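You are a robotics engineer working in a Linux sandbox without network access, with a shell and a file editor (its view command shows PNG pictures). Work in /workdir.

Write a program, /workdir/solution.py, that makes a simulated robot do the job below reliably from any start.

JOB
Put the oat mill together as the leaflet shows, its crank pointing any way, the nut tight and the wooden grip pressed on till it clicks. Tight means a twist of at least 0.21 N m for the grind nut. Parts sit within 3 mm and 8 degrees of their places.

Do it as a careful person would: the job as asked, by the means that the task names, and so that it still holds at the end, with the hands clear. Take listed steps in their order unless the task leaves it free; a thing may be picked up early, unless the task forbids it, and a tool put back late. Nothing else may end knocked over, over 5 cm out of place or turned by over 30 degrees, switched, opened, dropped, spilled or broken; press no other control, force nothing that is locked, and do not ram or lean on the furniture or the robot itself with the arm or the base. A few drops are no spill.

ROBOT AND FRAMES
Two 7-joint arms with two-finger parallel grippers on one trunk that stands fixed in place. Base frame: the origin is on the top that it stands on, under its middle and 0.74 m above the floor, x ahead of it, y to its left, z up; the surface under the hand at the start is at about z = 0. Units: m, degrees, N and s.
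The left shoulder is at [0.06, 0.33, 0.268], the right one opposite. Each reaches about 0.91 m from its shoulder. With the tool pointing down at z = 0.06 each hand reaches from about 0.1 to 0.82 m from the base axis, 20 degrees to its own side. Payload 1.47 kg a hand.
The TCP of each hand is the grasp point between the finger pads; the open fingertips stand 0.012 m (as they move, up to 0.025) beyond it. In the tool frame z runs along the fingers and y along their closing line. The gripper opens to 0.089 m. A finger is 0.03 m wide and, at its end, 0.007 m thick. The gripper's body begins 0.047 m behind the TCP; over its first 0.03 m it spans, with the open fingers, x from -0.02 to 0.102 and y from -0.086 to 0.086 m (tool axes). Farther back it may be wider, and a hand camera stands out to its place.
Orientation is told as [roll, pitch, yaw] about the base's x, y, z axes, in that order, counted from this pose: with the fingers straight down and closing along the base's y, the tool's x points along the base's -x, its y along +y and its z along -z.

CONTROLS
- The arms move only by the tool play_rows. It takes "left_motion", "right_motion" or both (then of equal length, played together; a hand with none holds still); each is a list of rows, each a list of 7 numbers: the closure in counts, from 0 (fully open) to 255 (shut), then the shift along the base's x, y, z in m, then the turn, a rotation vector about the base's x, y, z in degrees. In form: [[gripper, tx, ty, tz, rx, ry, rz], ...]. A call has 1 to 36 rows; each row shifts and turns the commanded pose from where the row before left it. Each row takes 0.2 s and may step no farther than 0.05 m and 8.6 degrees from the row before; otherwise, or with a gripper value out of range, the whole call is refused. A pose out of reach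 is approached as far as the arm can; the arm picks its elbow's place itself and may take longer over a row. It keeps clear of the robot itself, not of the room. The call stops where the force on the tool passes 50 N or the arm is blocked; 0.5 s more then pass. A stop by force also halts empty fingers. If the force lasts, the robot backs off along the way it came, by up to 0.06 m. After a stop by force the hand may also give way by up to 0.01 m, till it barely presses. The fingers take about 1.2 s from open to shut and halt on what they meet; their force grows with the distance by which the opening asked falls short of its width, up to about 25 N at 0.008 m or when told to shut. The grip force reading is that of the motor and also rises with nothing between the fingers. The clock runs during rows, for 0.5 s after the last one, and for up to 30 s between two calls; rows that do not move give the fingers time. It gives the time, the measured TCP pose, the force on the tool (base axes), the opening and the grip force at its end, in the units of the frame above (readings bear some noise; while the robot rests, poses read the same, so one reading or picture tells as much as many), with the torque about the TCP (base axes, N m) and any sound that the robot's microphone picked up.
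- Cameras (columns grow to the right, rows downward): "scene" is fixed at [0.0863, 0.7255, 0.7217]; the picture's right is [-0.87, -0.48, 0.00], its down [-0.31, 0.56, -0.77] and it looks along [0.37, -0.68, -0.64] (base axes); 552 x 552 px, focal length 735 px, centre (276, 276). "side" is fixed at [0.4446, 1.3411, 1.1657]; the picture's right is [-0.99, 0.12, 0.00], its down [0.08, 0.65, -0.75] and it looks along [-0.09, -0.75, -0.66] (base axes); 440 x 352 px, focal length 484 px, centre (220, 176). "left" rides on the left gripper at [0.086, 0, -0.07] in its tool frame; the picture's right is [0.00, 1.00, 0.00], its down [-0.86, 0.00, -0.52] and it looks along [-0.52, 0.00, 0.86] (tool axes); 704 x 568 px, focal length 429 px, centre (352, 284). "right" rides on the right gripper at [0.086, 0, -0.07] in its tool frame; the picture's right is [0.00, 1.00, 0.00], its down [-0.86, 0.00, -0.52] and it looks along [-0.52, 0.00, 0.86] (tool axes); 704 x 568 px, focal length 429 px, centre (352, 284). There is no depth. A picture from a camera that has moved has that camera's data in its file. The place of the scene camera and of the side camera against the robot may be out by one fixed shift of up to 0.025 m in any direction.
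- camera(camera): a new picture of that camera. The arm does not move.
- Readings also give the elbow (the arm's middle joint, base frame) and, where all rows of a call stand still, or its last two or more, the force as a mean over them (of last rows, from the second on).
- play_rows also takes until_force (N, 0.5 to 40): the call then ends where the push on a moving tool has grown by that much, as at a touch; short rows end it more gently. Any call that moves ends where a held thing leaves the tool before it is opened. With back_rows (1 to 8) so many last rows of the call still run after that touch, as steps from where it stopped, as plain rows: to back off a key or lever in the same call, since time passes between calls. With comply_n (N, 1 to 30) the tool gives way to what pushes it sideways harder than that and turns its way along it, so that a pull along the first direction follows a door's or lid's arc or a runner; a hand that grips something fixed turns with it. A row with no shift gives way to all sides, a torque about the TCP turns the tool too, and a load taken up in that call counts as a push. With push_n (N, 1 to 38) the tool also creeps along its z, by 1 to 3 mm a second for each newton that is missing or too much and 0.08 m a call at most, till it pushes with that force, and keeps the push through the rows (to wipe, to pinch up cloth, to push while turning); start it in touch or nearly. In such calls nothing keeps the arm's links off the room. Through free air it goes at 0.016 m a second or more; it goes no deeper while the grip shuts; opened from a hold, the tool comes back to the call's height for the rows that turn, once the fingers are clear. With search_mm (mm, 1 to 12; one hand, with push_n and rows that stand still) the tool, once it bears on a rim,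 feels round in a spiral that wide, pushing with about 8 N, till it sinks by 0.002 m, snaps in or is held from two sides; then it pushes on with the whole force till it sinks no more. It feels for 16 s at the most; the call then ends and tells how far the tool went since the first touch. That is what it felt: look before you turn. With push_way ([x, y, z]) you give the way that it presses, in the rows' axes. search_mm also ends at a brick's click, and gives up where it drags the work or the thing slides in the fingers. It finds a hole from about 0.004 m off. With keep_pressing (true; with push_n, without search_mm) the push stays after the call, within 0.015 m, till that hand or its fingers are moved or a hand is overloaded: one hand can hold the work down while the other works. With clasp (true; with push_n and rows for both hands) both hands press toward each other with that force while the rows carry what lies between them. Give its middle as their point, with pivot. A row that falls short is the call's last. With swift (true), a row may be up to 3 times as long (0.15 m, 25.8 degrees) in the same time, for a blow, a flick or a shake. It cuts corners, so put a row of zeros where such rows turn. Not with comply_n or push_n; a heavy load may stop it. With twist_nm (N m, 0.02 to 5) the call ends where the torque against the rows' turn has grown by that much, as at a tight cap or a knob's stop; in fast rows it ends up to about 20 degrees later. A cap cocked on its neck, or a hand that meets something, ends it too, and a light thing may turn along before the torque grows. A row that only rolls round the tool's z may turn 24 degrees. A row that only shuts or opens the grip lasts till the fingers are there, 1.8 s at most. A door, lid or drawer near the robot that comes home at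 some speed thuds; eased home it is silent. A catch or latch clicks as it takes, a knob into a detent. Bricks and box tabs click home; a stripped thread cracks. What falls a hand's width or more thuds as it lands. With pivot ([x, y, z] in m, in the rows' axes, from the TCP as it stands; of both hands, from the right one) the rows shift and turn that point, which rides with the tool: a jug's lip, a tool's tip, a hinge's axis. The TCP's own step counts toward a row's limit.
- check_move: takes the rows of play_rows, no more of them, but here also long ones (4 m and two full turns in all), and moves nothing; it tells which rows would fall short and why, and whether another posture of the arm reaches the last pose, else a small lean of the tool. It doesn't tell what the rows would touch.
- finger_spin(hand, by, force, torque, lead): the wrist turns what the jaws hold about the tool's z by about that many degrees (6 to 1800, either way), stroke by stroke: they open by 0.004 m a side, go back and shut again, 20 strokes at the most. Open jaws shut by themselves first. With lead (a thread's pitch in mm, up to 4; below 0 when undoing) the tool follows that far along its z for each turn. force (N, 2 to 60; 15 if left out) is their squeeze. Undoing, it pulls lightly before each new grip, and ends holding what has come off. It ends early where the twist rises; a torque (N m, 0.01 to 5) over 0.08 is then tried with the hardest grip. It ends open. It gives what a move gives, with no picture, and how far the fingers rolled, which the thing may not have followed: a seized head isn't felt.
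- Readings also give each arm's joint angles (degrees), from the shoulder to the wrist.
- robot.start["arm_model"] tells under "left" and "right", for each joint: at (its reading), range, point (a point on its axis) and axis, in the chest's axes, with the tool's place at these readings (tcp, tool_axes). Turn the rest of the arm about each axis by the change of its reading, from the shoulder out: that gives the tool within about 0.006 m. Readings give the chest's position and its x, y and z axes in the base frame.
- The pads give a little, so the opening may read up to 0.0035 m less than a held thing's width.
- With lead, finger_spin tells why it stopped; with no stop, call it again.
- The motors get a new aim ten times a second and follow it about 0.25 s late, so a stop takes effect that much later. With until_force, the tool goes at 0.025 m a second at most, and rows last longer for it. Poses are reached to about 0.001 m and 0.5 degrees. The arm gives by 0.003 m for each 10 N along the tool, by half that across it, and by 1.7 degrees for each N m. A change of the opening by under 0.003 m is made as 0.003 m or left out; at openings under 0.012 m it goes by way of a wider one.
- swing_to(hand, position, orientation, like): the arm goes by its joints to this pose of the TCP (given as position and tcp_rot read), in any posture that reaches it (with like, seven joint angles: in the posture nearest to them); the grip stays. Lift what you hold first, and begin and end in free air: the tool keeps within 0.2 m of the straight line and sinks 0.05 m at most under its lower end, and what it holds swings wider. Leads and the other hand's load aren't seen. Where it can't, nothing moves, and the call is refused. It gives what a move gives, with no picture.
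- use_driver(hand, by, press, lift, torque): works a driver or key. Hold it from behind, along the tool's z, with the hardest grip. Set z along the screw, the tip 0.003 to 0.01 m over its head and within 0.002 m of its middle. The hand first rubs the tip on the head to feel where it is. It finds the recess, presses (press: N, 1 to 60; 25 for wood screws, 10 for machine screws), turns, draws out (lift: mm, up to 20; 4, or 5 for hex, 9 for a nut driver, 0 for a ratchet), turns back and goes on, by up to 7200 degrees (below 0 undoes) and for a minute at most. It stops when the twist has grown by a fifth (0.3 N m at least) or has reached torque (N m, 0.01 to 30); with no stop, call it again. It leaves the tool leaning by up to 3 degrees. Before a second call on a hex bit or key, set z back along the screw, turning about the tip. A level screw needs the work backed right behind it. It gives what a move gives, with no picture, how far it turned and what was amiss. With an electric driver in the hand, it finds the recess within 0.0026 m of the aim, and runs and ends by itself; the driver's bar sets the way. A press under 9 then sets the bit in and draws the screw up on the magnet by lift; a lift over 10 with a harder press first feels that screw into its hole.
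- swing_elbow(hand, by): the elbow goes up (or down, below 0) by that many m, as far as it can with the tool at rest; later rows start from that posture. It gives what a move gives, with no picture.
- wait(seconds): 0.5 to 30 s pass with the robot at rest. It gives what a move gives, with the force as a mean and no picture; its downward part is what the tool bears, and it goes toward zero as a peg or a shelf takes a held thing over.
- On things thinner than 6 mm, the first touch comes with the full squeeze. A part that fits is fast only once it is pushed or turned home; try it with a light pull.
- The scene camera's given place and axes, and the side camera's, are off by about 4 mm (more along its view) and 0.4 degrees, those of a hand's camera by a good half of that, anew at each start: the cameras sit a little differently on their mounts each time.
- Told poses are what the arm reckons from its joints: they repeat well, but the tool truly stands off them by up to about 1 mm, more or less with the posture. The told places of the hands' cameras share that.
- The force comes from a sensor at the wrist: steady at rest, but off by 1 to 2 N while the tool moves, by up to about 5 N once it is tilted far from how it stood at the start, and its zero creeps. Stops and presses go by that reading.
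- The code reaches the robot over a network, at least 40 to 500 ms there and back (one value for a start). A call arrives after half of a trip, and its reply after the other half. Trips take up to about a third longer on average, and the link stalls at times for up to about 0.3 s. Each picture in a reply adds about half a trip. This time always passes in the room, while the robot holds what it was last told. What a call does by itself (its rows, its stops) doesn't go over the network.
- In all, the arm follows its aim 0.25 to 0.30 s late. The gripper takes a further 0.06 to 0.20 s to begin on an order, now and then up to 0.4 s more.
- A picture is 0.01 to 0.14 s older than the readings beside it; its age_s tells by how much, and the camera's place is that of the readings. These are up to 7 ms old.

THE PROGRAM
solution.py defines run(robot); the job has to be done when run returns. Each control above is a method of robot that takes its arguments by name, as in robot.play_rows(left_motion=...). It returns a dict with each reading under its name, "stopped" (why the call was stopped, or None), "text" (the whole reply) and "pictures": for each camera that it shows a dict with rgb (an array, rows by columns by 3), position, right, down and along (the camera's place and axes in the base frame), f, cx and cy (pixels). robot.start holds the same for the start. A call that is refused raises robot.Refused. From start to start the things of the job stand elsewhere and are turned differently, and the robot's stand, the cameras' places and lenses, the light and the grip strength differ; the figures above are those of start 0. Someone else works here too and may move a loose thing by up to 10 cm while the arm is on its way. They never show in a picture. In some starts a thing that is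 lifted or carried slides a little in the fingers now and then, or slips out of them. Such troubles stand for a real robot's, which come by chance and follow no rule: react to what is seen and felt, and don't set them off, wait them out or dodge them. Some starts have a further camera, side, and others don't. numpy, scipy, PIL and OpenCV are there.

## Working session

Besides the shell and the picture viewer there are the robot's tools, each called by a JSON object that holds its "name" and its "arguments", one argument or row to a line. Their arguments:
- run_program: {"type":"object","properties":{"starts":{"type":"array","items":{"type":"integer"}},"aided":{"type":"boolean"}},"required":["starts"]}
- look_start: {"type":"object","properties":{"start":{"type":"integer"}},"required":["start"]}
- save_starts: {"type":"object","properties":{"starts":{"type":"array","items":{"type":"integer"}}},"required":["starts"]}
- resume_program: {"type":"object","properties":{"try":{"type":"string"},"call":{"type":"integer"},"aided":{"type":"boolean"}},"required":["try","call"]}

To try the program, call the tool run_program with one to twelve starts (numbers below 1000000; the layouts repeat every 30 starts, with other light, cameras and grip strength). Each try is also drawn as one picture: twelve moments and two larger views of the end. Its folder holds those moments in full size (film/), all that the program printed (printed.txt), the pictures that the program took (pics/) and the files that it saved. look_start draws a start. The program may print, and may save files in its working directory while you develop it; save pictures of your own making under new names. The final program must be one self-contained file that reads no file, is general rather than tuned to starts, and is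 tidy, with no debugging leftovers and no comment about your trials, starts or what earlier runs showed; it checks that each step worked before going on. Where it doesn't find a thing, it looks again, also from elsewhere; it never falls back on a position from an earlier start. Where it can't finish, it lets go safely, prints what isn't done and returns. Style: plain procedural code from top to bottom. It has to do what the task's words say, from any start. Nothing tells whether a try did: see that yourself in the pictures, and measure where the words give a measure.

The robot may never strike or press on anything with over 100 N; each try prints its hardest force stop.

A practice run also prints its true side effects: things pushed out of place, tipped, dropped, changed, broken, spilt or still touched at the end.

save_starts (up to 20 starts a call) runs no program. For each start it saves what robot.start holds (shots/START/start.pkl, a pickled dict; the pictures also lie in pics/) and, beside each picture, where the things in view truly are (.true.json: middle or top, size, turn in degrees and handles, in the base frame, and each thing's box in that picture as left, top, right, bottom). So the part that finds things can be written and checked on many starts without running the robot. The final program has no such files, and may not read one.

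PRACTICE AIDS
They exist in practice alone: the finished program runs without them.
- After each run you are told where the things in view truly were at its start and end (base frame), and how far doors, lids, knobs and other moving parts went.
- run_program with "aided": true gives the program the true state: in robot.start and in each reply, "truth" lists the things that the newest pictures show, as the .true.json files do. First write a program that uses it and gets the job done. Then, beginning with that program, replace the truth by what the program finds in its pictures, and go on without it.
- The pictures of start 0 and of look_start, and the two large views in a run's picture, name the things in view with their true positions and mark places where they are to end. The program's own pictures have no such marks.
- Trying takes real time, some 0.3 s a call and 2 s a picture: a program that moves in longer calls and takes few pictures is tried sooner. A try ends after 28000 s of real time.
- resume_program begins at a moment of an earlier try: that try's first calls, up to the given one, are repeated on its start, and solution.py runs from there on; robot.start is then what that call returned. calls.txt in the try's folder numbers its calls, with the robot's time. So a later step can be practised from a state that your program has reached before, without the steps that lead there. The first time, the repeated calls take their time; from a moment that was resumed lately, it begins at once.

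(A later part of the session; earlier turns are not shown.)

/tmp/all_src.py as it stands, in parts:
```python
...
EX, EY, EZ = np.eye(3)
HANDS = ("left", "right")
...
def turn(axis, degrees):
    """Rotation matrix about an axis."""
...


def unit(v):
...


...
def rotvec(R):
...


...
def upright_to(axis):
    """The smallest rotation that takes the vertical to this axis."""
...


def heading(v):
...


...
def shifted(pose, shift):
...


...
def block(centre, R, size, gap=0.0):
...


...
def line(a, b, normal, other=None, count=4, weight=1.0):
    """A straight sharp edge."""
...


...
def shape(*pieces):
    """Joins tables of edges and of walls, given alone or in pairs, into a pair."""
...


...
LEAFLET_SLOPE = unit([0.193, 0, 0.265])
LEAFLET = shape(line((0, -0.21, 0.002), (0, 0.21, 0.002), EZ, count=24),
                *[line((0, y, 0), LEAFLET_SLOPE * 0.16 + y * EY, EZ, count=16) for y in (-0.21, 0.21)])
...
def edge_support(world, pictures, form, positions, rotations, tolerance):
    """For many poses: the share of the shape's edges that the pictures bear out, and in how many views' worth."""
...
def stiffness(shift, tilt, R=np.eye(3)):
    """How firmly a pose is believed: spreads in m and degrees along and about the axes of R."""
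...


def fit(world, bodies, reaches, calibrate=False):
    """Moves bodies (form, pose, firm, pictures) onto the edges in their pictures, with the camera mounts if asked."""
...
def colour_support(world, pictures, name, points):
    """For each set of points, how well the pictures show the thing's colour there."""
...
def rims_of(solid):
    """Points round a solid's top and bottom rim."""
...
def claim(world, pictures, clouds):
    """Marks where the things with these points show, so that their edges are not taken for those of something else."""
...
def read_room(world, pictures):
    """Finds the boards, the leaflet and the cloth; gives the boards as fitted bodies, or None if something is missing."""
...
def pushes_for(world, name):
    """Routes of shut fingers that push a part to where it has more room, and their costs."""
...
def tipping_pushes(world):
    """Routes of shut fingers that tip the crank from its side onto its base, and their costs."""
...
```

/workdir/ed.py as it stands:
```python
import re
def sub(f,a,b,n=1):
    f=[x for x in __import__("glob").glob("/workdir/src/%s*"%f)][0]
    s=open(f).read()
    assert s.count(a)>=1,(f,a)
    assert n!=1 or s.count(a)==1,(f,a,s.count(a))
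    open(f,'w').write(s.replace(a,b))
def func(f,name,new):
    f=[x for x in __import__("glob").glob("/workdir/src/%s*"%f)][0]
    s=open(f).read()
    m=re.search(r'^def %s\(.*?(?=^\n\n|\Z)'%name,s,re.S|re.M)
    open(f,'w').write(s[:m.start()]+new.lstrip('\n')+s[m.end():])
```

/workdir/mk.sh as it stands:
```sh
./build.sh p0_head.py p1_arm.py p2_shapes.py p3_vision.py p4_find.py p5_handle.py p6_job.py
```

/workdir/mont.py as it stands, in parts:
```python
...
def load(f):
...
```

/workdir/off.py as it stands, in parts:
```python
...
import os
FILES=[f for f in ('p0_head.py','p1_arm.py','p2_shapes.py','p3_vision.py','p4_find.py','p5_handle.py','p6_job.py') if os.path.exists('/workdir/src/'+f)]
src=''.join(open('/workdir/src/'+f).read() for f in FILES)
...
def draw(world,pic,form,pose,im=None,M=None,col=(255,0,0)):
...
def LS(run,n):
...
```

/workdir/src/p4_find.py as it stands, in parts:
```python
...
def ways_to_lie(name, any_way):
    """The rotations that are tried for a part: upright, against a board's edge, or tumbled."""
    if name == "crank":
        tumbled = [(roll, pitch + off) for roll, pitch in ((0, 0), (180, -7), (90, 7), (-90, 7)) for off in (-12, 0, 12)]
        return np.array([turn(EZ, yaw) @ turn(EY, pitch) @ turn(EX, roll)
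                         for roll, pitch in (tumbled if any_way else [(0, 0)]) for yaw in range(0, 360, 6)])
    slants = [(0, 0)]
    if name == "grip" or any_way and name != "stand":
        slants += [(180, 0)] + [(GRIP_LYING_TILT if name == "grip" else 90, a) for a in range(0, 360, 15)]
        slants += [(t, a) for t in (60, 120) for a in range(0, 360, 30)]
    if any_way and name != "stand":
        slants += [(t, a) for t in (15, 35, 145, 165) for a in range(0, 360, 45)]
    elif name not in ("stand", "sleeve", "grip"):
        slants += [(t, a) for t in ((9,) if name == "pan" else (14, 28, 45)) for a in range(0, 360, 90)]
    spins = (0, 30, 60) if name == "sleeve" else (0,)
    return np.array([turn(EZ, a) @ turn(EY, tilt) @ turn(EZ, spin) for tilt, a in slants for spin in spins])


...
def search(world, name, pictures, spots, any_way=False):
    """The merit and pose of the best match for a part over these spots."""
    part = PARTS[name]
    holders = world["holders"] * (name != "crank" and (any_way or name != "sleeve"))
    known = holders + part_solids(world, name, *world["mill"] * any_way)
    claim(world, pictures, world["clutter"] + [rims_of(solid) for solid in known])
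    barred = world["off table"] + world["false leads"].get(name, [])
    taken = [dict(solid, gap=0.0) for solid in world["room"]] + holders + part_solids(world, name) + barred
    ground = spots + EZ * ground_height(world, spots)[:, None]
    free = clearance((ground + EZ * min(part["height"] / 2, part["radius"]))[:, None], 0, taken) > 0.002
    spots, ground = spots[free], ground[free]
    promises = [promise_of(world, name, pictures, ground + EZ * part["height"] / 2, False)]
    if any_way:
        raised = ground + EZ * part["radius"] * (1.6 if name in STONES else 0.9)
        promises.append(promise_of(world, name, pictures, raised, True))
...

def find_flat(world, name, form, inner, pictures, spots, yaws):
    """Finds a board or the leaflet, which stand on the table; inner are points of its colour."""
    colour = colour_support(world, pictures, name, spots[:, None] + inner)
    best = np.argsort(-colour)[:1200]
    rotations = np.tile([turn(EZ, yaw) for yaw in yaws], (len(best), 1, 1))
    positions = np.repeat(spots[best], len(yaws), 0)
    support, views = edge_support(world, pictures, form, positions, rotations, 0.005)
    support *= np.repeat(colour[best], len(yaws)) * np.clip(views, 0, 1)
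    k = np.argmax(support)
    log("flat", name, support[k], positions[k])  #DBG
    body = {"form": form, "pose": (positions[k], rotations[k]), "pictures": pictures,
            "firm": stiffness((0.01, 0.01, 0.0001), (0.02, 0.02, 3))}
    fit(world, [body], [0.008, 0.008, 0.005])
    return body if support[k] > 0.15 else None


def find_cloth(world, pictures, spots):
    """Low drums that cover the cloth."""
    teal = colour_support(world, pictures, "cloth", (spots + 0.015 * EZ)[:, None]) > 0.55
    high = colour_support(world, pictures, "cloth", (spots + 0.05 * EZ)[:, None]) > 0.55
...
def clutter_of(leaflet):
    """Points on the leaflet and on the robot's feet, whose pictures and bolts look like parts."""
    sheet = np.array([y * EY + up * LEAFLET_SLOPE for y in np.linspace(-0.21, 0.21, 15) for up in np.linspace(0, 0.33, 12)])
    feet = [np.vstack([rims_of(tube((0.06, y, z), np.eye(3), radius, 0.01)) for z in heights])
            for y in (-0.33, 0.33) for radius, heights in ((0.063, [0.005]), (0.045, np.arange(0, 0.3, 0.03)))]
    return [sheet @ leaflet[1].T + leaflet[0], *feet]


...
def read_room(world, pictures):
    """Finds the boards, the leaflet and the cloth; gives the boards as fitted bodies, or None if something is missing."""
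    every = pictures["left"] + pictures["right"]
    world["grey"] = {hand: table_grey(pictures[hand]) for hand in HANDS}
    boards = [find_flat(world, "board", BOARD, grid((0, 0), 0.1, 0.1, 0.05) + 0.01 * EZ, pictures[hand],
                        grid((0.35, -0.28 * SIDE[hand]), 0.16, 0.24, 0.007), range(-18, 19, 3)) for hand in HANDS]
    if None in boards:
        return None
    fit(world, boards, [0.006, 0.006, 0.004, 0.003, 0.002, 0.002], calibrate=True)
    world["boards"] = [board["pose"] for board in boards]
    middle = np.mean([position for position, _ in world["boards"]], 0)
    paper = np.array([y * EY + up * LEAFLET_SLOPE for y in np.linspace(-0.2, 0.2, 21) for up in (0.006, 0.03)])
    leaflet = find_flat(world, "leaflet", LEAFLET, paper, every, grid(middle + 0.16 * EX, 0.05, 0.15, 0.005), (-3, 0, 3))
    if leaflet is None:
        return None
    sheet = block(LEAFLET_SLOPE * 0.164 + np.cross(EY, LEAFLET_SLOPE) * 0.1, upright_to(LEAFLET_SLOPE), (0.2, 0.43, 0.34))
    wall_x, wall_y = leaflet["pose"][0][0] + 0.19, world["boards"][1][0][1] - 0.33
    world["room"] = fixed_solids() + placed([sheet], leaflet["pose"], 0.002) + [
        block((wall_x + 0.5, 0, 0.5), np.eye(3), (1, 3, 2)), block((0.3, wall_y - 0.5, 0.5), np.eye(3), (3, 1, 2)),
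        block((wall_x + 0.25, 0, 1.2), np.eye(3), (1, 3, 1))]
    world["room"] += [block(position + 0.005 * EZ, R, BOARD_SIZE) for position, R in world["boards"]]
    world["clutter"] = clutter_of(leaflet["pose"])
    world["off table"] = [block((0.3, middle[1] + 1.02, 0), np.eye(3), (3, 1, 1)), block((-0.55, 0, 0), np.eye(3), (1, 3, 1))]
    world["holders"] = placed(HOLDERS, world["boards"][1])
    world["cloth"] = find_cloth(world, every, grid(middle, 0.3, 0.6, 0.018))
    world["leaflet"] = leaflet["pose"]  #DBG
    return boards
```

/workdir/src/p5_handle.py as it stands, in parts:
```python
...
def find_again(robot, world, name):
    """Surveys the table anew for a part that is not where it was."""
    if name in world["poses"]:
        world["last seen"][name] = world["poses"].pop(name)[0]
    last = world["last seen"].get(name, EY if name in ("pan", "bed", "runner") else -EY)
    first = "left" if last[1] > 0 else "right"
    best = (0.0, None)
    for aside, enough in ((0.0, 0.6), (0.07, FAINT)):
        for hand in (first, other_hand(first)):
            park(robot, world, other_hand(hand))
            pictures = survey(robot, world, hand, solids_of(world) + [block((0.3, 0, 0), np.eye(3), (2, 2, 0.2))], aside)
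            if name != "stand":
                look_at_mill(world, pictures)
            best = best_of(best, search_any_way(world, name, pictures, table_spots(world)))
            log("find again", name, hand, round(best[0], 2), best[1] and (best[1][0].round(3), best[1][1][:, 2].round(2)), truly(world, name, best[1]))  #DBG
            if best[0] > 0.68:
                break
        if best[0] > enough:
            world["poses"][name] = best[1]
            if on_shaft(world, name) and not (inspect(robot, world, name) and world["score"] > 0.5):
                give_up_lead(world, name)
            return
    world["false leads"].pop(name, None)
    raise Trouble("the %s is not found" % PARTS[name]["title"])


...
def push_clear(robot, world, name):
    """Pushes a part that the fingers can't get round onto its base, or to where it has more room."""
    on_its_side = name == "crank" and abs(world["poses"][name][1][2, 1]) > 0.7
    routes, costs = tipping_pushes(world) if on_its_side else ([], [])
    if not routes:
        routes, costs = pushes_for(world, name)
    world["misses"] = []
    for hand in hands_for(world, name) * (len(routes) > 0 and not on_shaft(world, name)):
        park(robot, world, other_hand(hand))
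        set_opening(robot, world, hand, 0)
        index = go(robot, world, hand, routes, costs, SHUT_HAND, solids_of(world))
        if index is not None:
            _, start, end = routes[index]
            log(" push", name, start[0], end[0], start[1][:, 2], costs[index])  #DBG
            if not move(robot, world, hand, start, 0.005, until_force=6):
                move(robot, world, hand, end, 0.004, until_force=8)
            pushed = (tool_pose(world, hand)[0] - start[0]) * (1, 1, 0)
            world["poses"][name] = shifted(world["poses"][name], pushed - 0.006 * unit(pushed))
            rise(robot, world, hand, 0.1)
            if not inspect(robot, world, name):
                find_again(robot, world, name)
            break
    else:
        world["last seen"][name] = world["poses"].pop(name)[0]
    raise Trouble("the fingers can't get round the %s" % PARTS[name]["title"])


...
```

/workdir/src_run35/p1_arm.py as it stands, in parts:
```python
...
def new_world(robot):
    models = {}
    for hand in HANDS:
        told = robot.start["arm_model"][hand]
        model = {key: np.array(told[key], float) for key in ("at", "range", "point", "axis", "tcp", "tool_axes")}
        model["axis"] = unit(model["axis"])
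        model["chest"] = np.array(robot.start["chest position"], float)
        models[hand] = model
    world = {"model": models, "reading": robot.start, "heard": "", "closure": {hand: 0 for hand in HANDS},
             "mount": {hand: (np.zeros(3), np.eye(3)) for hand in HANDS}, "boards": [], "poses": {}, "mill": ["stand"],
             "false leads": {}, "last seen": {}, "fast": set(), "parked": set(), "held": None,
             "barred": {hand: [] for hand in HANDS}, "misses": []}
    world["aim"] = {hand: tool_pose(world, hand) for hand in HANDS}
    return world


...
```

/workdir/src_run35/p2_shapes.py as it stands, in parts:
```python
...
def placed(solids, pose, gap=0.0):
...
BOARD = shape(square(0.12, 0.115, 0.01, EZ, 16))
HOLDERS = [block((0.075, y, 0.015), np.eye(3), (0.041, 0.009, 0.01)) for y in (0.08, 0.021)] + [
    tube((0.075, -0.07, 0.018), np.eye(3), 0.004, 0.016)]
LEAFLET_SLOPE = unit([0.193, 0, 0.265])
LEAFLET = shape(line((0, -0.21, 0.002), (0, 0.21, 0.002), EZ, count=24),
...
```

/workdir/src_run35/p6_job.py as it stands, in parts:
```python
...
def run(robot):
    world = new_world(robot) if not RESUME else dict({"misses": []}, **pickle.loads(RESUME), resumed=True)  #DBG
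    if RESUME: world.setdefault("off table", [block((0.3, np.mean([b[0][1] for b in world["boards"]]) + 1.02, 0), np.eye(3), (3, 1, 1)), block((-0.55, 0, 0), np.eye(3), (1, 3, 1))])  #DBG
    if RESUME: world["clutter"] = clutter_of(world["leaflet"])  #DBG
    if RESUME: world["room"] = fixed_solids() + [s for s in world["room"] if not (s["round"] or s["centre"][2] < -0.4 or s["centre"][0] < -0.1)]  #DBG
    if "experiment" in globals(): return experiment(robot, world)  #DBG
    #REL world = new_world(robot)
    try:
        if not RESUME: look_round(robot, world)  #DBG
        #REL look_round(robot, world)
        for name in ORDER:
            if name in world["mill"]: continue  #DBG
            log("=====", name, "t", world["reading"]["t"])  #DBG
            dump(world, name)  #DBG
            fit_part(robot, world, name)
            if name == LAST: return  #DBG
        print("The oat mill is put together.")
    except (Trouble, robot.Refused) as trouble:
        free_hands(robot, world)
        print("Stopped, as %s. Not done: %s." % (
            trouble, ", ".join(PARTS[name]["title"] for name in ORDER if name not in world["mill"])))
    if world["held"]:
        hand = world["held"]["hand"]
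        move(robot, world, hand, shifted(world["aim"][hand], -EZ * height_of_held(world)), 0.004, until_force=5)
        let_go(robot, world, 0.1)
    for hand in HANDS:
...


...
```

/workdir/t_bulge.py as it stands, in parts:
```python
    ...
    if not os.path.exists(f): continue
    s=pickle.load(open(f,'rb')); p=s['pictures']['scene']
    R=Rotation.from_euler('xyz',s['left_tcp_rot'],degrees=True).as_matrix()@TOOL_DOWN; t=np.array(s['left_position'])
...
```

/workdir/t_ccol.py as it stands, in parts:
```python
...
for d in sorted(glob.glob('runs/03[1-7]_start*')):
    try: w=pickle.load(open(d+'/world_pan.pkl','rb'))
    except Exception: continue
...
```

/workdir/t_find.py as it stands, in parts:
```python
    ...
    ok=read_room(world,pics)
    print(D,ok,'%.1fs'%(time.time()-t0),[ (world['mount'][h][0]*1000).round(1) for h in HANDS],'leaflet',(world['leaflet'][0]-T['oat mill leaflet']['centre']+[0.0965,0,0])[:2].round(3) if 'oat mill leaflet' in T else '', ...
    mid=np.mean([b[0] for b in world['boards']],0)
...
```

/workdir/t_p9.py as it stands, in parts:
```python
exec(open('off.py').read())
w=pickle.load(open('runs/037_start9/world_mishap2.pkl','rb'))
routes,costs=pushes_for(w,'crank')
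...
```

View /workdir/v/a.png

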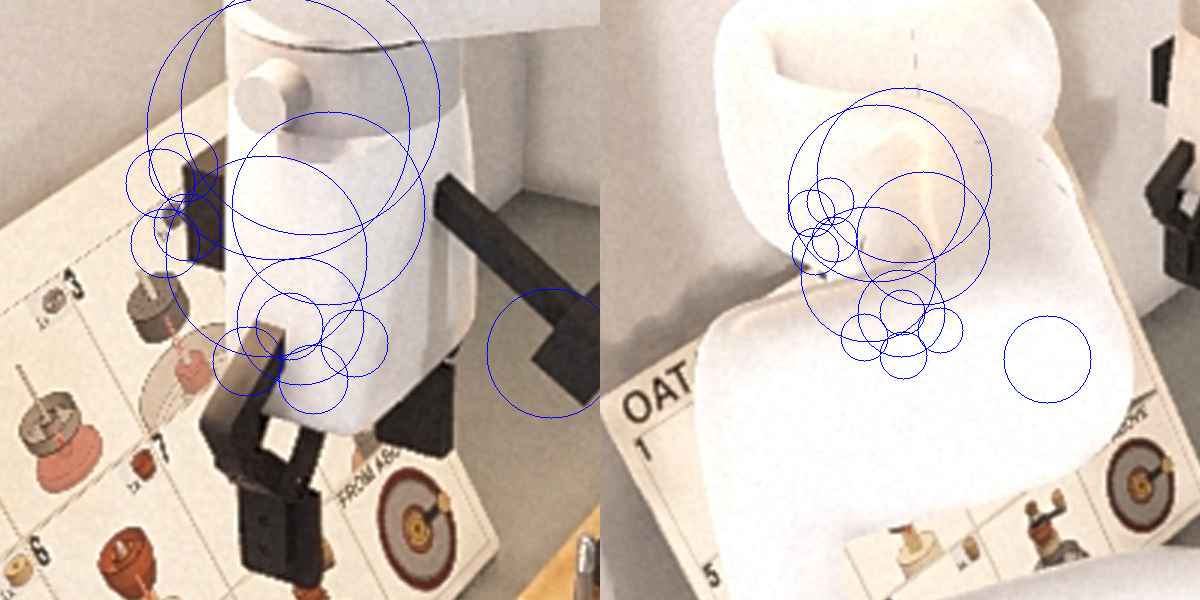

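```bash
cd /workdir && cat > t_leaf.py <<'E'
exec(open('off.py').read())
import json
for d in ('runs/037_start9','runs/037_start5','runs/037_start17','runs/037_start22'):
    w=pickle.load(open(d+'/world_pan.pkl','rb'))
    pics=[LS(d,n)[0] for n in range(1,7)]
    form=shape(line((0,-0.21,0.002),(0,0.21,0.002),EZ,count=24),*[line((0,y,0),LEAFLET_SLOPE*0.25+y*EY,EZ,count=30) for y in (-0.21,0.21)])
    b={'form':form,'pose':w['leaflet'],'pictures':pics,'firm':stiffness((0.01,0.01,0.0001),(0.02,8,3))}
    fit(w,[b],[0.015,0.012,0.008,0.005,0.003,0.002])
    print(d,w['leaflet'][0],b['pose'][0],np.degrees(rotvec(b['pose'][1])),edge_support(w,pics,form,b['pose'][0][None],b['pose'][1][None],0.001))
for t in json.load(open(glob.glob('shots/0/pics/*scene*.true.json')[0])):
    if 'leaflet' in str(t): print(t)
E
python3 t_leaf.py
```

```text
runs/037_start9 [ 0.5537 -0.0202  0.0001] [ 0.5546 -0.0207  0.0002] [-0.0052 -8.3894  0.1797] (array([0.9219]), array([1.3849]))
runs/037_start5 [0.5394 0.017  0.0001] [0.5394 0.0188 0.0001] [ 0.0689 -8.2507 -0.9797] (array([0.9216]), array([1.5335]))
runs/037_start17 [ 0.4466 -0.1065  0.    ] [ 0.4469 -0.0999  0.0001] [-0.0022 -6.3258 -0.2267] (array([0.9266]), array([1.9444]))
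runs/037_start22 [ 0.4475 -0.0192  0.0001] [ 0.4474 -0.0218  0.0001] [-0.0044 -6.6204 -0.1011] (array([0.92]), array([2.0543]))
```

```bash
cd /workdir && cat > t_leaf.py <<'E'
exec(open('off.py').read())
import json
S=unit([0.134,0,0.265]); ims=[]
for d in ('runs/037_start9','runs/037_start5','runs/037_start17','runs/037_start22','runs/037_start12','runs/037_start2','runs/037_start29'):
    w=pickle.load(open(d+'/world_pan.pkl','rb'))
    pics=[LS(d,n)[0] for n in range(1,7)]
    form=shape(line((0,-0.21,0.002),(0,0.21,0.002),EZ,count=24),*[line((0,y,0),S*0.29+y*EY,EZ,count=30) for y in (-0.21,0.21)])
    b={'form':form,'pose':w['leaflet'],'pictures':pics,'firm':stiffness((0.01,0.01,0.0001),(0.02,8,3))}
    fit(w,[b],[0.015,0.012,0.008,0.005,0.005,0.005,0.003,0.003,0.002,0.002])
    print(d,w['leaflet'][0],b['pose'][0],np.degrees(rotvec(b['pose'][1])),edge_support(w,pics,form,b['pose'][0][None],b['pose'][1][None],0.001))
    if '9' in d[-2:] and len(ims)==0 or '17' in d:
        for p in (pics[0],pics[3]):
            im=p['raw'][:,:,::-1].copy(); draw(w,p,form,b['pose'],im); draw(w,p,LEAFLET,w['leaflet'],im,col=(0,0,255)); ims.append(cv2.resize(im,None,fx=0.8,fy=0.8))
cv2.imwrite('v/a.png',np.vstack([np.hstack(ims[:2]),np.hstack(ims[2:4])]))
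J=json.load(open(glob.glob('shots/0/pics/*scene*.true.json')[0]))
print([t for t in (J if isinstance(J,list) else J['things']) if 'oat mill leaflet' in str(t)])
E
python3 t_leaf.py
```

```text
runs/037_start9 [ 0.5537 -0.0202  0.0001] [ 0.5542 -0.0207  0.0002] [-0.0008  1.0782  0.1823] (array([0.9232]), array([1.2796]))
runs/037_start5 [0.5394 0.017  0.0001] [0.5391 0.0187 0.0001] [ 0.0025  1.0058 -1.0167] (array([0.9197]), array([1.4268]))
runs/037_start17 [ 0.4466 -0.1065  0.    ] [ 0.4466 -0.0999  0.0001] [ 0.004   3.0778 -0.2216] (array([0.9258]), array([1.8114]))
runs/037_start22 [ 0.4475 -0.0192  0.0001] [ 0.4471 -0.0218  0.0001] [-0.0064  2.7381 -0.1043] (array([0.9179]), array([1.8859]))
runs/037_start12 [0.5022 0.2019 0.0001] [0.5023 0.2007 0.0001] [-0.0047  0.1778 -0.0343] (array([0.8853]), array([1.6153]))
runs/037_start2 [ 0.5465 -0.1003  0.0001] [ 0.5462 -0.1001  0.0001] [-0.0059  2.3122 -0.1874] (array([0.9211]), array([1.0771]))
runs/037_start29 [ 0.5577 -0.1531  0.    ] [ 0.558  -0.1553  0.    ] [ 0.0006 -0.1296 -0.2383] (array([0.5975]), array([0.8736]))
[{'name': 'oat mill leaflet', 'centre': [0.643, 0.0, 0.133], 'size': [0.42, 0.193, 0.265], 'yaw': -90.0, 'tilt': 0, 'foot_top_z': [0.0, 0.265], 'box': [50, 53, 315, 365]}]
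```

View /workdir/v/a.png

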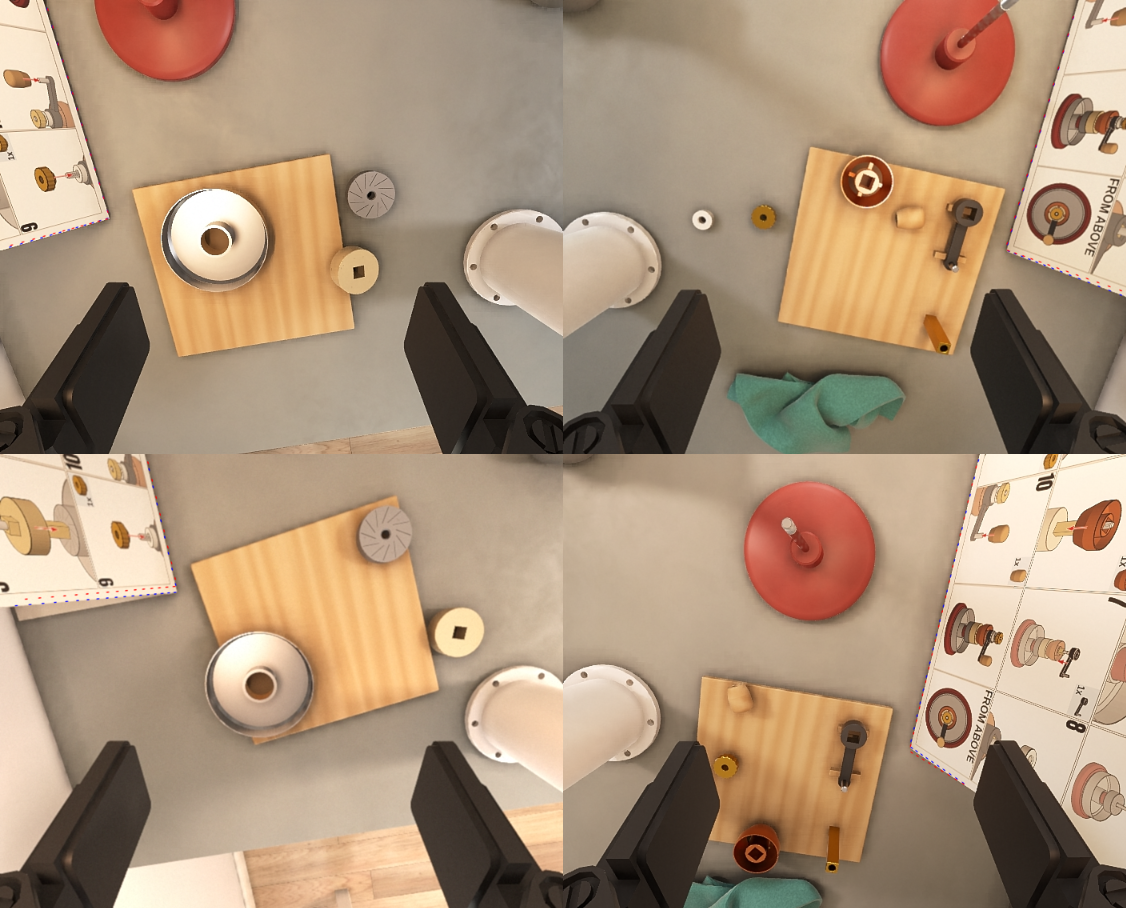

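```bash
cd /workdir && python3 - <<'E'
from ed import *
sub('p2_shapes.py','LEAFLET_SLOPE = unit([0.193, 0, 0.265])','LEAFLET_SLOPE = unit([0.138, 0, 0.265])')
sub('p2_shapes.py','''HOLDERS = [''','''BOARD_EDGES = [block((s * x, s * y, 0.005), np.eye(3), (2 * y and 0.24, 2 * x and 0.23, 0.01))
               for x, y in ((0.12, 0), (0, 0.115)) for s in (-1, 1)]
HOLDERS = [''')
sub('p2_shapes.py','''BOARD_EDGES = [block((s * x, s * y, 0.005), np.eye(3), (2 * y and 0.24, 2 * x and 0.23, 0.01))
               for x, y in ((0.12, 0), (0, 0.115)) for s in (-1, 1)]
''','''BOARD_EDGES = [block((s * x, s * y, 0.005), np.eye(3), size) for s in (-1, 1)
               for x, y, size in ((0.12, 0, (0, 0.23, 0.01)), (0, 0.115, (0.24, 0, 0.01)))]
''')
sub('p4','np.linspace(0, 0.33, 12)','np.linspace(0, 0.3, 12)')
sub('p4','''    sheet = block(LEAFLET_SLOPE * 0.164 + np.cross(EY, LEAFLET_SLOPE) * 0.1, upright_to(LEAFLET_SLOPE), (0.2, 0.43, 0.34))
''','''    sheet = block(LEAFLET_SLOPE * 0.15 + np.cross(EY, LEAFLET_SLOPE) * 0.1, upright_to(LEAFLET_SLOPE), (0.2, 0.43, 0.31))
''')
sub('p4','''    claim(world, pictures, world["clutter"] + [rims_of(solid) for solid in known])
''','''    if name == "crank" and any_way:
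        known += [edge for board in world["boards"] for edge in placed(BOARD_EDGES, board)]
    claim(world, pictures, world["clutter"] + [rims_of(solid) for solid in known])
''')
sub('p4','''        return np.array([turn(EZ, yaw) @ turn(EY, pitch) @ turn(EX, roll)
''','''        tumbled += [(roll, 0) for roll in (-135, -50, -25, 25, 50, 135)]
        return np.array([turn(EZ, yaw) @ turn(EY, pitch) @ turn(EX, roll)
''')
sub('p5','''    routes, costs = tipping_pushes(world) if on_its_side else ([], [])
    if not routes:
        routes, costs = pushes_for(world, name)
''','''    routes, costs = tipping_pushes(world) if on_its_side and len(world["pushed from"]) % 3 < 2 else ([], [])
    if not routes:
        routes, costs = pushes_for(world, name)
    for tried in world["pushed from"]:
        costs = costs + [2.5 * (np.linalg.norm(start[0] - tried) < 0.015) for _, start, _ in routes]
''')
sub('p5','''            _, start, end = routes[index]
''','''            _, start, end = routes[index]
            world["pushed from"].append(start[0])
''')
sub('p5','''    world["false leads"].pop(name, None)
    world["misses"] = []
''','''    world["false leads"].pop(name, None)
    world["misses"], world["pushed from"] = [], []
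''')
sub('p1','''"misses": []}''','''"misses": [], "pushed from": []}''')
sub('p6','''dict({"misses": []}, ''','''dict({"misses": [], "pushed from": []}, ''')
E
cat > t_leaf2.py <<'E'
exec(open('off.py').read())
def log(*a): pass
for d in sorted(glob.glob('runs/03[5-7]_start*')):
    w=pickle.load(open(d+'/world_pan.pkl','rb'))
    pics=[LS(d,n)[0] for n in range(1,7)]
    T=LS(d,1)[1]['truth']; 
    for n in range(1,7):
        T.update(LS(d,n)[1]['truth'])
    old=w['leaflet'][0]
    w['mount']={h:(np.zeros(3),np.eye(3)) for h in HANDS}
    read_room(w,{h:[p for p in pics if p['hand']==h] for h in HANDS})
    t=T['oat mill leaflet']
    print(d,((w['leaflet'][0]+w['leaflet'][1][:,0]*0.0965-t['centre'])[:2]*1000).round(1),round(heading(w['leaflet'][1][:,0])-90-t['yaw'],1),'old',((old+EX*0.0965-t['centre'])[:2]*1000).round(1),flush=True)
E
python3 t_leaf2.py
```

```text
runs/035_start1 [1.4 0.5] 0.0 old [1.  1.9]
runs/035_start10 [1.8 0.1] 0.4 old [ 1.7 -2.7]
runs/035_start15 [ 0.7 -0.2] -0.4 old [0.6 0.8]
runs/035_start21 [ 1.  -0.3] 0.2 old [ 0.7 -2.1]
runs/035_start3 [2.7 1.3] 0.2 old [ 2.7 -1.9]
runs/035_start8 [ 1.2 -0.1] -0.1 old [ 1.  -3.1]
runs/036_start10 [1.7 0.1] 0.3 old [ 1.6 -2.6]
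runs/036_start12 [ 0.5 -1. ] -0.2 old [0.7 1. ]
runs/036_start15 [ 0.8 -0.1] -0.4 old [0.6 0.7]
runs/036_start27 [1.7 1.4] 0.6 old [1.6 0.7]
runs/036_start3 [2.7 1.3] 0.2 old [ 2.7 -1.7]
runs/036_start5 [ 1.9 -0.3] 0.0 old [2. 0.]
runs/037_start12 [ 0.5 -1.1] -0.2 old [0.7 0.9]
runs/037_start17 [0.2 0.1] -0.1 old [ 0.1 -6.5]
runs/037_start2 [ 0.  -1.2] -0.2 old [-0.  -0.3]
runs/037_start22 [1.1 0. ] -0.1 old [1.  2.8]
runs/037_start29 [  1.2 -57.4] -0.2 old [  1.2 -58.1]
runs/037_start5 [ 1.9 -0.3] 0.0 old [1.9 0. ]
runs/037_start9 [ 1.5 -0.5] 0.1 old [ 1.2 -1.2]
```

```bash
cd /workdir && cat > t_leaf3.py <<'E'
exec(open('off.py').read())
d='runs/037_start29'
w=pickle.load(open(d+'/world_pan.pkl','rb'))
pics=[LS(d,n)[0] for n in range(1,7)]
w['mount']={h:(np.zeros(3),np.eye(3)) for h in HANDS}
read_room(w,{h:[p for p in pics if p['hand']==h] for h in HANDS})
ims=[]
for p in pics:
    im=p['raw'][:,:,::-1].copy(); draw(w,p,LEAFLET,w['leaflet'],im); draw(w,p,LEAFLET,shifted(w['leaflet'],EY*0.057),im,col=(0,0,255)); ims.append(cv2.resize(im,None,fx=0.6,fy=0.6))
cv2.imwrite('v/a.png',np.vstack([np.hstack(ims[:3]),np.hstack(ims[3:])]))
paper = np.array([y * EY + up * LEAFLET_SLOPE for y in np.linspace(-0.2, 0.2, 21) for up in (0.006, 0.03)])
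P=w['leaflet'][0]+np.arange(-0.02,0.08,0.005)[:,None]*EY
print(colour_support(w,pics,'leaflet',P[:,None]+paper)); print(edge_support(w,pics,LEAFLET,P,np.tile(np.eye(3),(len(P),1,1)),0.005))
E
python3 t_leaf3.py
```

```text
flat board 0.4568762455954998 [0.393 0.173 0.   ]
flat board 0.6431524434903727 [ 0.4   -0.373  0.   ]
flat leaflet 0.4959824741267016 [ 0.5619 -0.1533  0.    ]
[0.7521 0.7068 0.7543 0.7315 0.7454 0.7034 0.7508 0.7242 0.7386 0.6963 0.7451 0.7206 0.7365 0.696  0.748  0.7252 0.7522 0.7233 0.7283 0.711 ]
(array([0.6068, 0.6476, 0.6581, 0.6507, 0.6606, 0.6494, 0.6666, 0.6727, 0.6338, 0.6161, 0.6337, 0.6661, 0.7189, 0.8392, 0.8694, 0.9514, 0.962 , 0.9075, 0.7863, 0.6596]), array([1.374 , 1.3922, 1.3389, 1.3198, 1.3373, 1.3412, 1.358 , 1.3577, 1.4118, 1.4122, 1.4138, 1.4313, 1.4139, 1.4502, 1.4679, 1.5049, 1.5234, 1.5568, 1.5955, 1.5602]))
```

View /workdir/v/a.png

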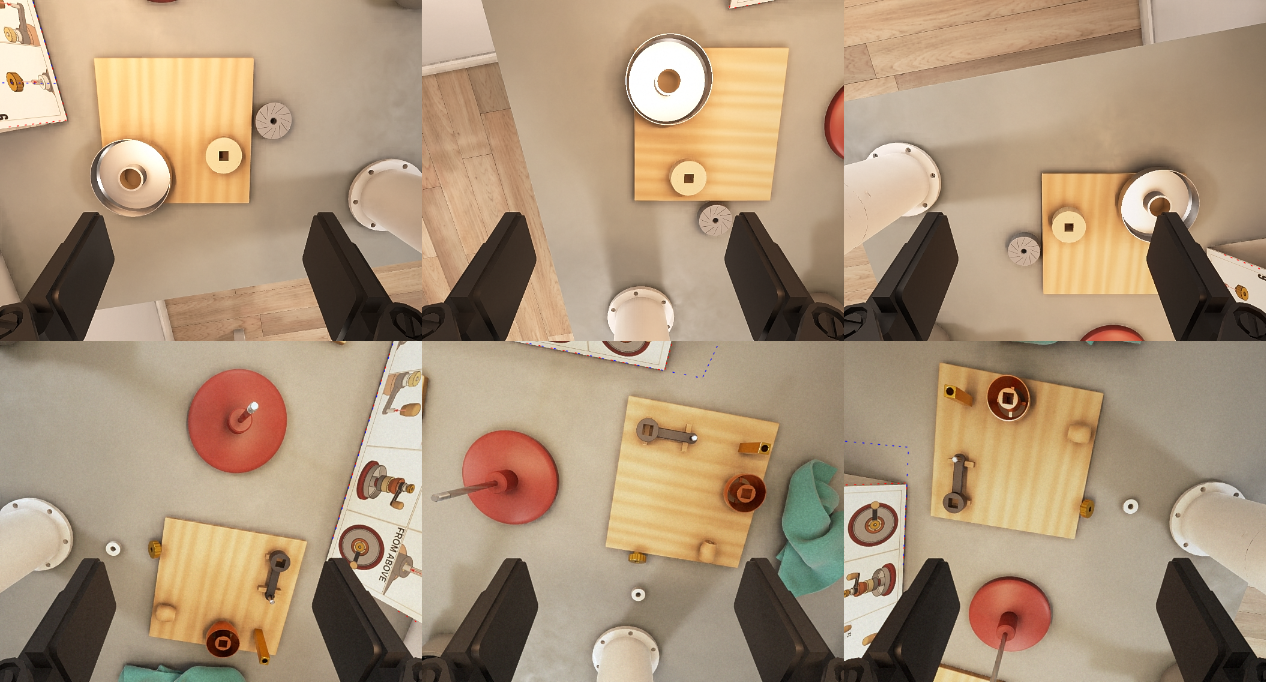

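```bash
cd /workdir && python3 - <<'E'
from ed import *
func('p4','find_flat','''
def find_flat(world, name, form, inner, pictures, spots, yaws):
    """Finds a board or the leaflet, which stand on the table; inner are points of its colour."""
    for count in (1200, 60):
        colour = colour_support(world, pictures, name, spots[:, None] + inner)
        best = np.argsort(-colour)[:count]
        rotations = np.tile([turn(EZ, yaw) for yaw in yaws], (len(best), 1, 1))
        positions = np.repeat(spots[best], len(yaws), 0)
        support, views = edge_support(world, pictures, form, positions, rotations, 0.005)
        support *= np.repeat(colour[best], len(yaws)) * np.clip(views, 0, 1)
        k = np.argmax(support)
        log("flat", name, support[k], positions[k])  #DBG
        spots, yaws = positions[k] + np.linspace(-0.145, 0.145, 59)[:, None] * rotations[k, :, 1], [heading(rotations[k, :, 0])]
    body = {"form": form, "pose": (positions[k], rotations[k]), "pictures": pictures,
            "firm": stiffness((0.01, 0.01, 0.0001), (0.02, 0.02, 3))}
    fit(world, [body], [0.008, 0.008, 0.005])
    return body if support[k] > 0.15 else None
''')
func('p4','find_flat','''
def find_flat(world, name, form, inner, pictures, spots, yaws):
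    """Finds a board or the leaflet by its edges and by inner points of its colour: over all spots, then along its y."""
    for _ in range(2):
        colour = colour_support(world, pictures, name, spots[:, None] + inner)
        best = np.argsort(-colour)[:1200]
        rotations = np.tile([turn(EZ, yaw) for yaw in yaws], (len(best), 1, 1))
        positions = np.repeat(spots[best], len(yaws), 0)
        support, views = edge_support(world, pictures, form, positions, rotations, 0.005)
        support *= np.repeat(colour[best], len(yaws)) * np.clip(views, 0, 1)
        k = np.argmax(support)
        log("flat", name, support[k], positions[k])  #DBG
        spots = positions[k] + np.linspace(-0.15, 0.15, 61)[:, None] * rotations[k, :, 1]
        yaws = [heading(rotations[k, :, 0])]
    body = {"form": form, "pose": (positions[k], rotations[k]), "pictures": pictures,
            "firm": stiffness((0.01, 0.01, 0.0001), (0.02, 0.02, 3))}
    fit(world, [body], [0.008, 0.008, 0.005])
    return body if support[k] > 0.15 else None
''')
E
cat > t_leaf2.py <<'E'
exec(open('off.py').read())
def log(*a): pass
from multiprocessing import Pool
def one(d):
    try:
        w=pickle.load(open(d+'/world_pan.pkl','rb'))
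        pics=[LS(d,n)[0] for n in range(1,7)]
        T={}
        for n in range(1,7): T.update(LS(d,n)[1]['truth'])
        t=T['oat mill leaflet']
    except Exception as e: return None
    old=w['leaflet'][0]; ob=w['boards']
    w['mount']={h:(np.zeros(3),np.eye(3)) for h in HANDS}
    read_room(w,{h:[p for p in pics if p['hand']==h] for h in HANDS})
    return d[5:],((w['leaflet'][0]+w['leaflet'][1][:,0]*0.0965-t['centre'])[:2]*1000).round(1),round(heading(w['leaflet'][1][:,0])-90-t['yaw'],1),'old',((old+EX*0.0965-t['centre'])[:2]*1000).round(1),'boards',round(max(np.abs(a[0]-b[0]).max() for a,b in zip(ob,w['boards']))*1000,1)
ds={}
for d in sorted(glob.glob('runs/02[4-9]_start*')+glob.glob('runs/03[0-7]_start*')):
    if os.path.exists(d+'/world_pan.pkl') and os.path.exists(d+'/s006.pkl') and LS(d,1)[1].get('truth'): ds[int(d.split('start')[1])%30]=d
with Pool(6) as P:
    for r in P.map(one,list(ds.values())):
        if r: print(*r)
E
nproc; OMP_NUM_THREADS=1 python3 t_leaf2.py
```

```text
2
033_start0 [ 2.3 -0.7] -0.0 old [ 2.1 -0.6] boards 0.0
035_start1 [1.4 0.5] 0.0 old [1.  1.9] boards 0.0
037_start2 [-0.  -0.9] -0.1 old [-0.  -0.3] boards 0.9
036_start3 [2.7 1.3] 0.2 old [ 2.7 -1.7] boards 0.0
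033_start4 [-0.1 -0.2] -0.1 old [-0.3  0.8] boards 0.0
037_start5 [ 1.8 -0.3] -0.0 old [1.9 0. ] boards 0.0
033_start6 [-0.5  0.3] 0.4 old [-0.4  5.8] boards 0.0
035_start8 [ 1.2 -0.1] -0.1 old [ 1.  -3.1] boards 0.0
036_start10 [1.7 0.1] 0.3 old [ 1.6 -2.6] boards 0.0
036_start15 [ 0.8 -0.1] -0.4 old [0.6 0.7] boards 0.0
037_start17 [0.2 0.1] -0.1 old [ 0.1 -6.5] boards 0.0
035_start21 [ 1.  -0.3] 0.2 old [ 0.7 -2.1] boards 0.0
037_start22 [1.1 0. ] -0.1 old [1.  2.8] boards 0.0
034_start23 [ 1.  -1.6] 0.1 old [ 0.7 -1.7] boards 0.0
029_start26 [1.7 1.1] 0.5 old [ 1.5 -0.9] boards 0.0
036_start27 [1.7 1.4] 0.6 old [1.6 0.7] boards 0.0
030_start28 [1.8 0.2] -0.5 old [ 1.1 -1.6] boards 0.0
037_start9 [ 1.5 -0.5] 0.1 old [ 1.2 -1.2] boards 0.0
030_start11 [0.9 0.3] 0.2 old [0.9 1.7] boards 0.0
037_start12 [ 0.5 -1.1] -0.2 old [0.7 0.9] boards 0.1
031_start13 [ 2.1 -0.4] 0.3 old [ 1.9 -0.2] boards 0.0
030_start14 [1.7 0.9] -0.4 old [1.6 3.5] boards 0.1
030_start19 [0.5 0.4] -0.3 old [0.5 0.4] boards 0.0
034_start7 [ 2.  -0.4] 0.4 old [ 1.9 -0.4] boards 0.0
031_start16 [ 1.4 -0.8] 0.0 old [ 1.  -1.7] boards 0.0
031_start18 [2.7 3.2] 0.6 old [2.  2.9] boards 0.0
031_start20 [ 1.7 -0.1] -0.1 old [ 1.6 -0.5] boards 0.0
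034_start24 [ 2.2 -1.4] -0.5 old [1.3 1.5] boards 0.0
034_start25 [ 0.3 -0.4] 0.2 old [0.3 1.3] boards 0.0
037_start29 [1.5 1.3] -0.3 old [  1.2 -58.1] boards 0.0
```

```bash
cd /workdir && cp -r src src_run37 && ./mk.sh && python3 -c "import ast;ast.parse(open('/workdir/solution.py').read())"; tail -3 solution.py | cut -c1-100; cat > chk.py <<'E'
import sys,re
# reads the truth line given on stdin
E
```

```text
    if world["drops"].get(name) == moment:  #DBG
        del world["drops"][name]; log("DROP", name, moment, held_pose(world)[0]); print("test drop",
        set_fingers(robot, world, hand, width_of(name) + 0.012); set_fingers(robot, world, hand, 0) 
```

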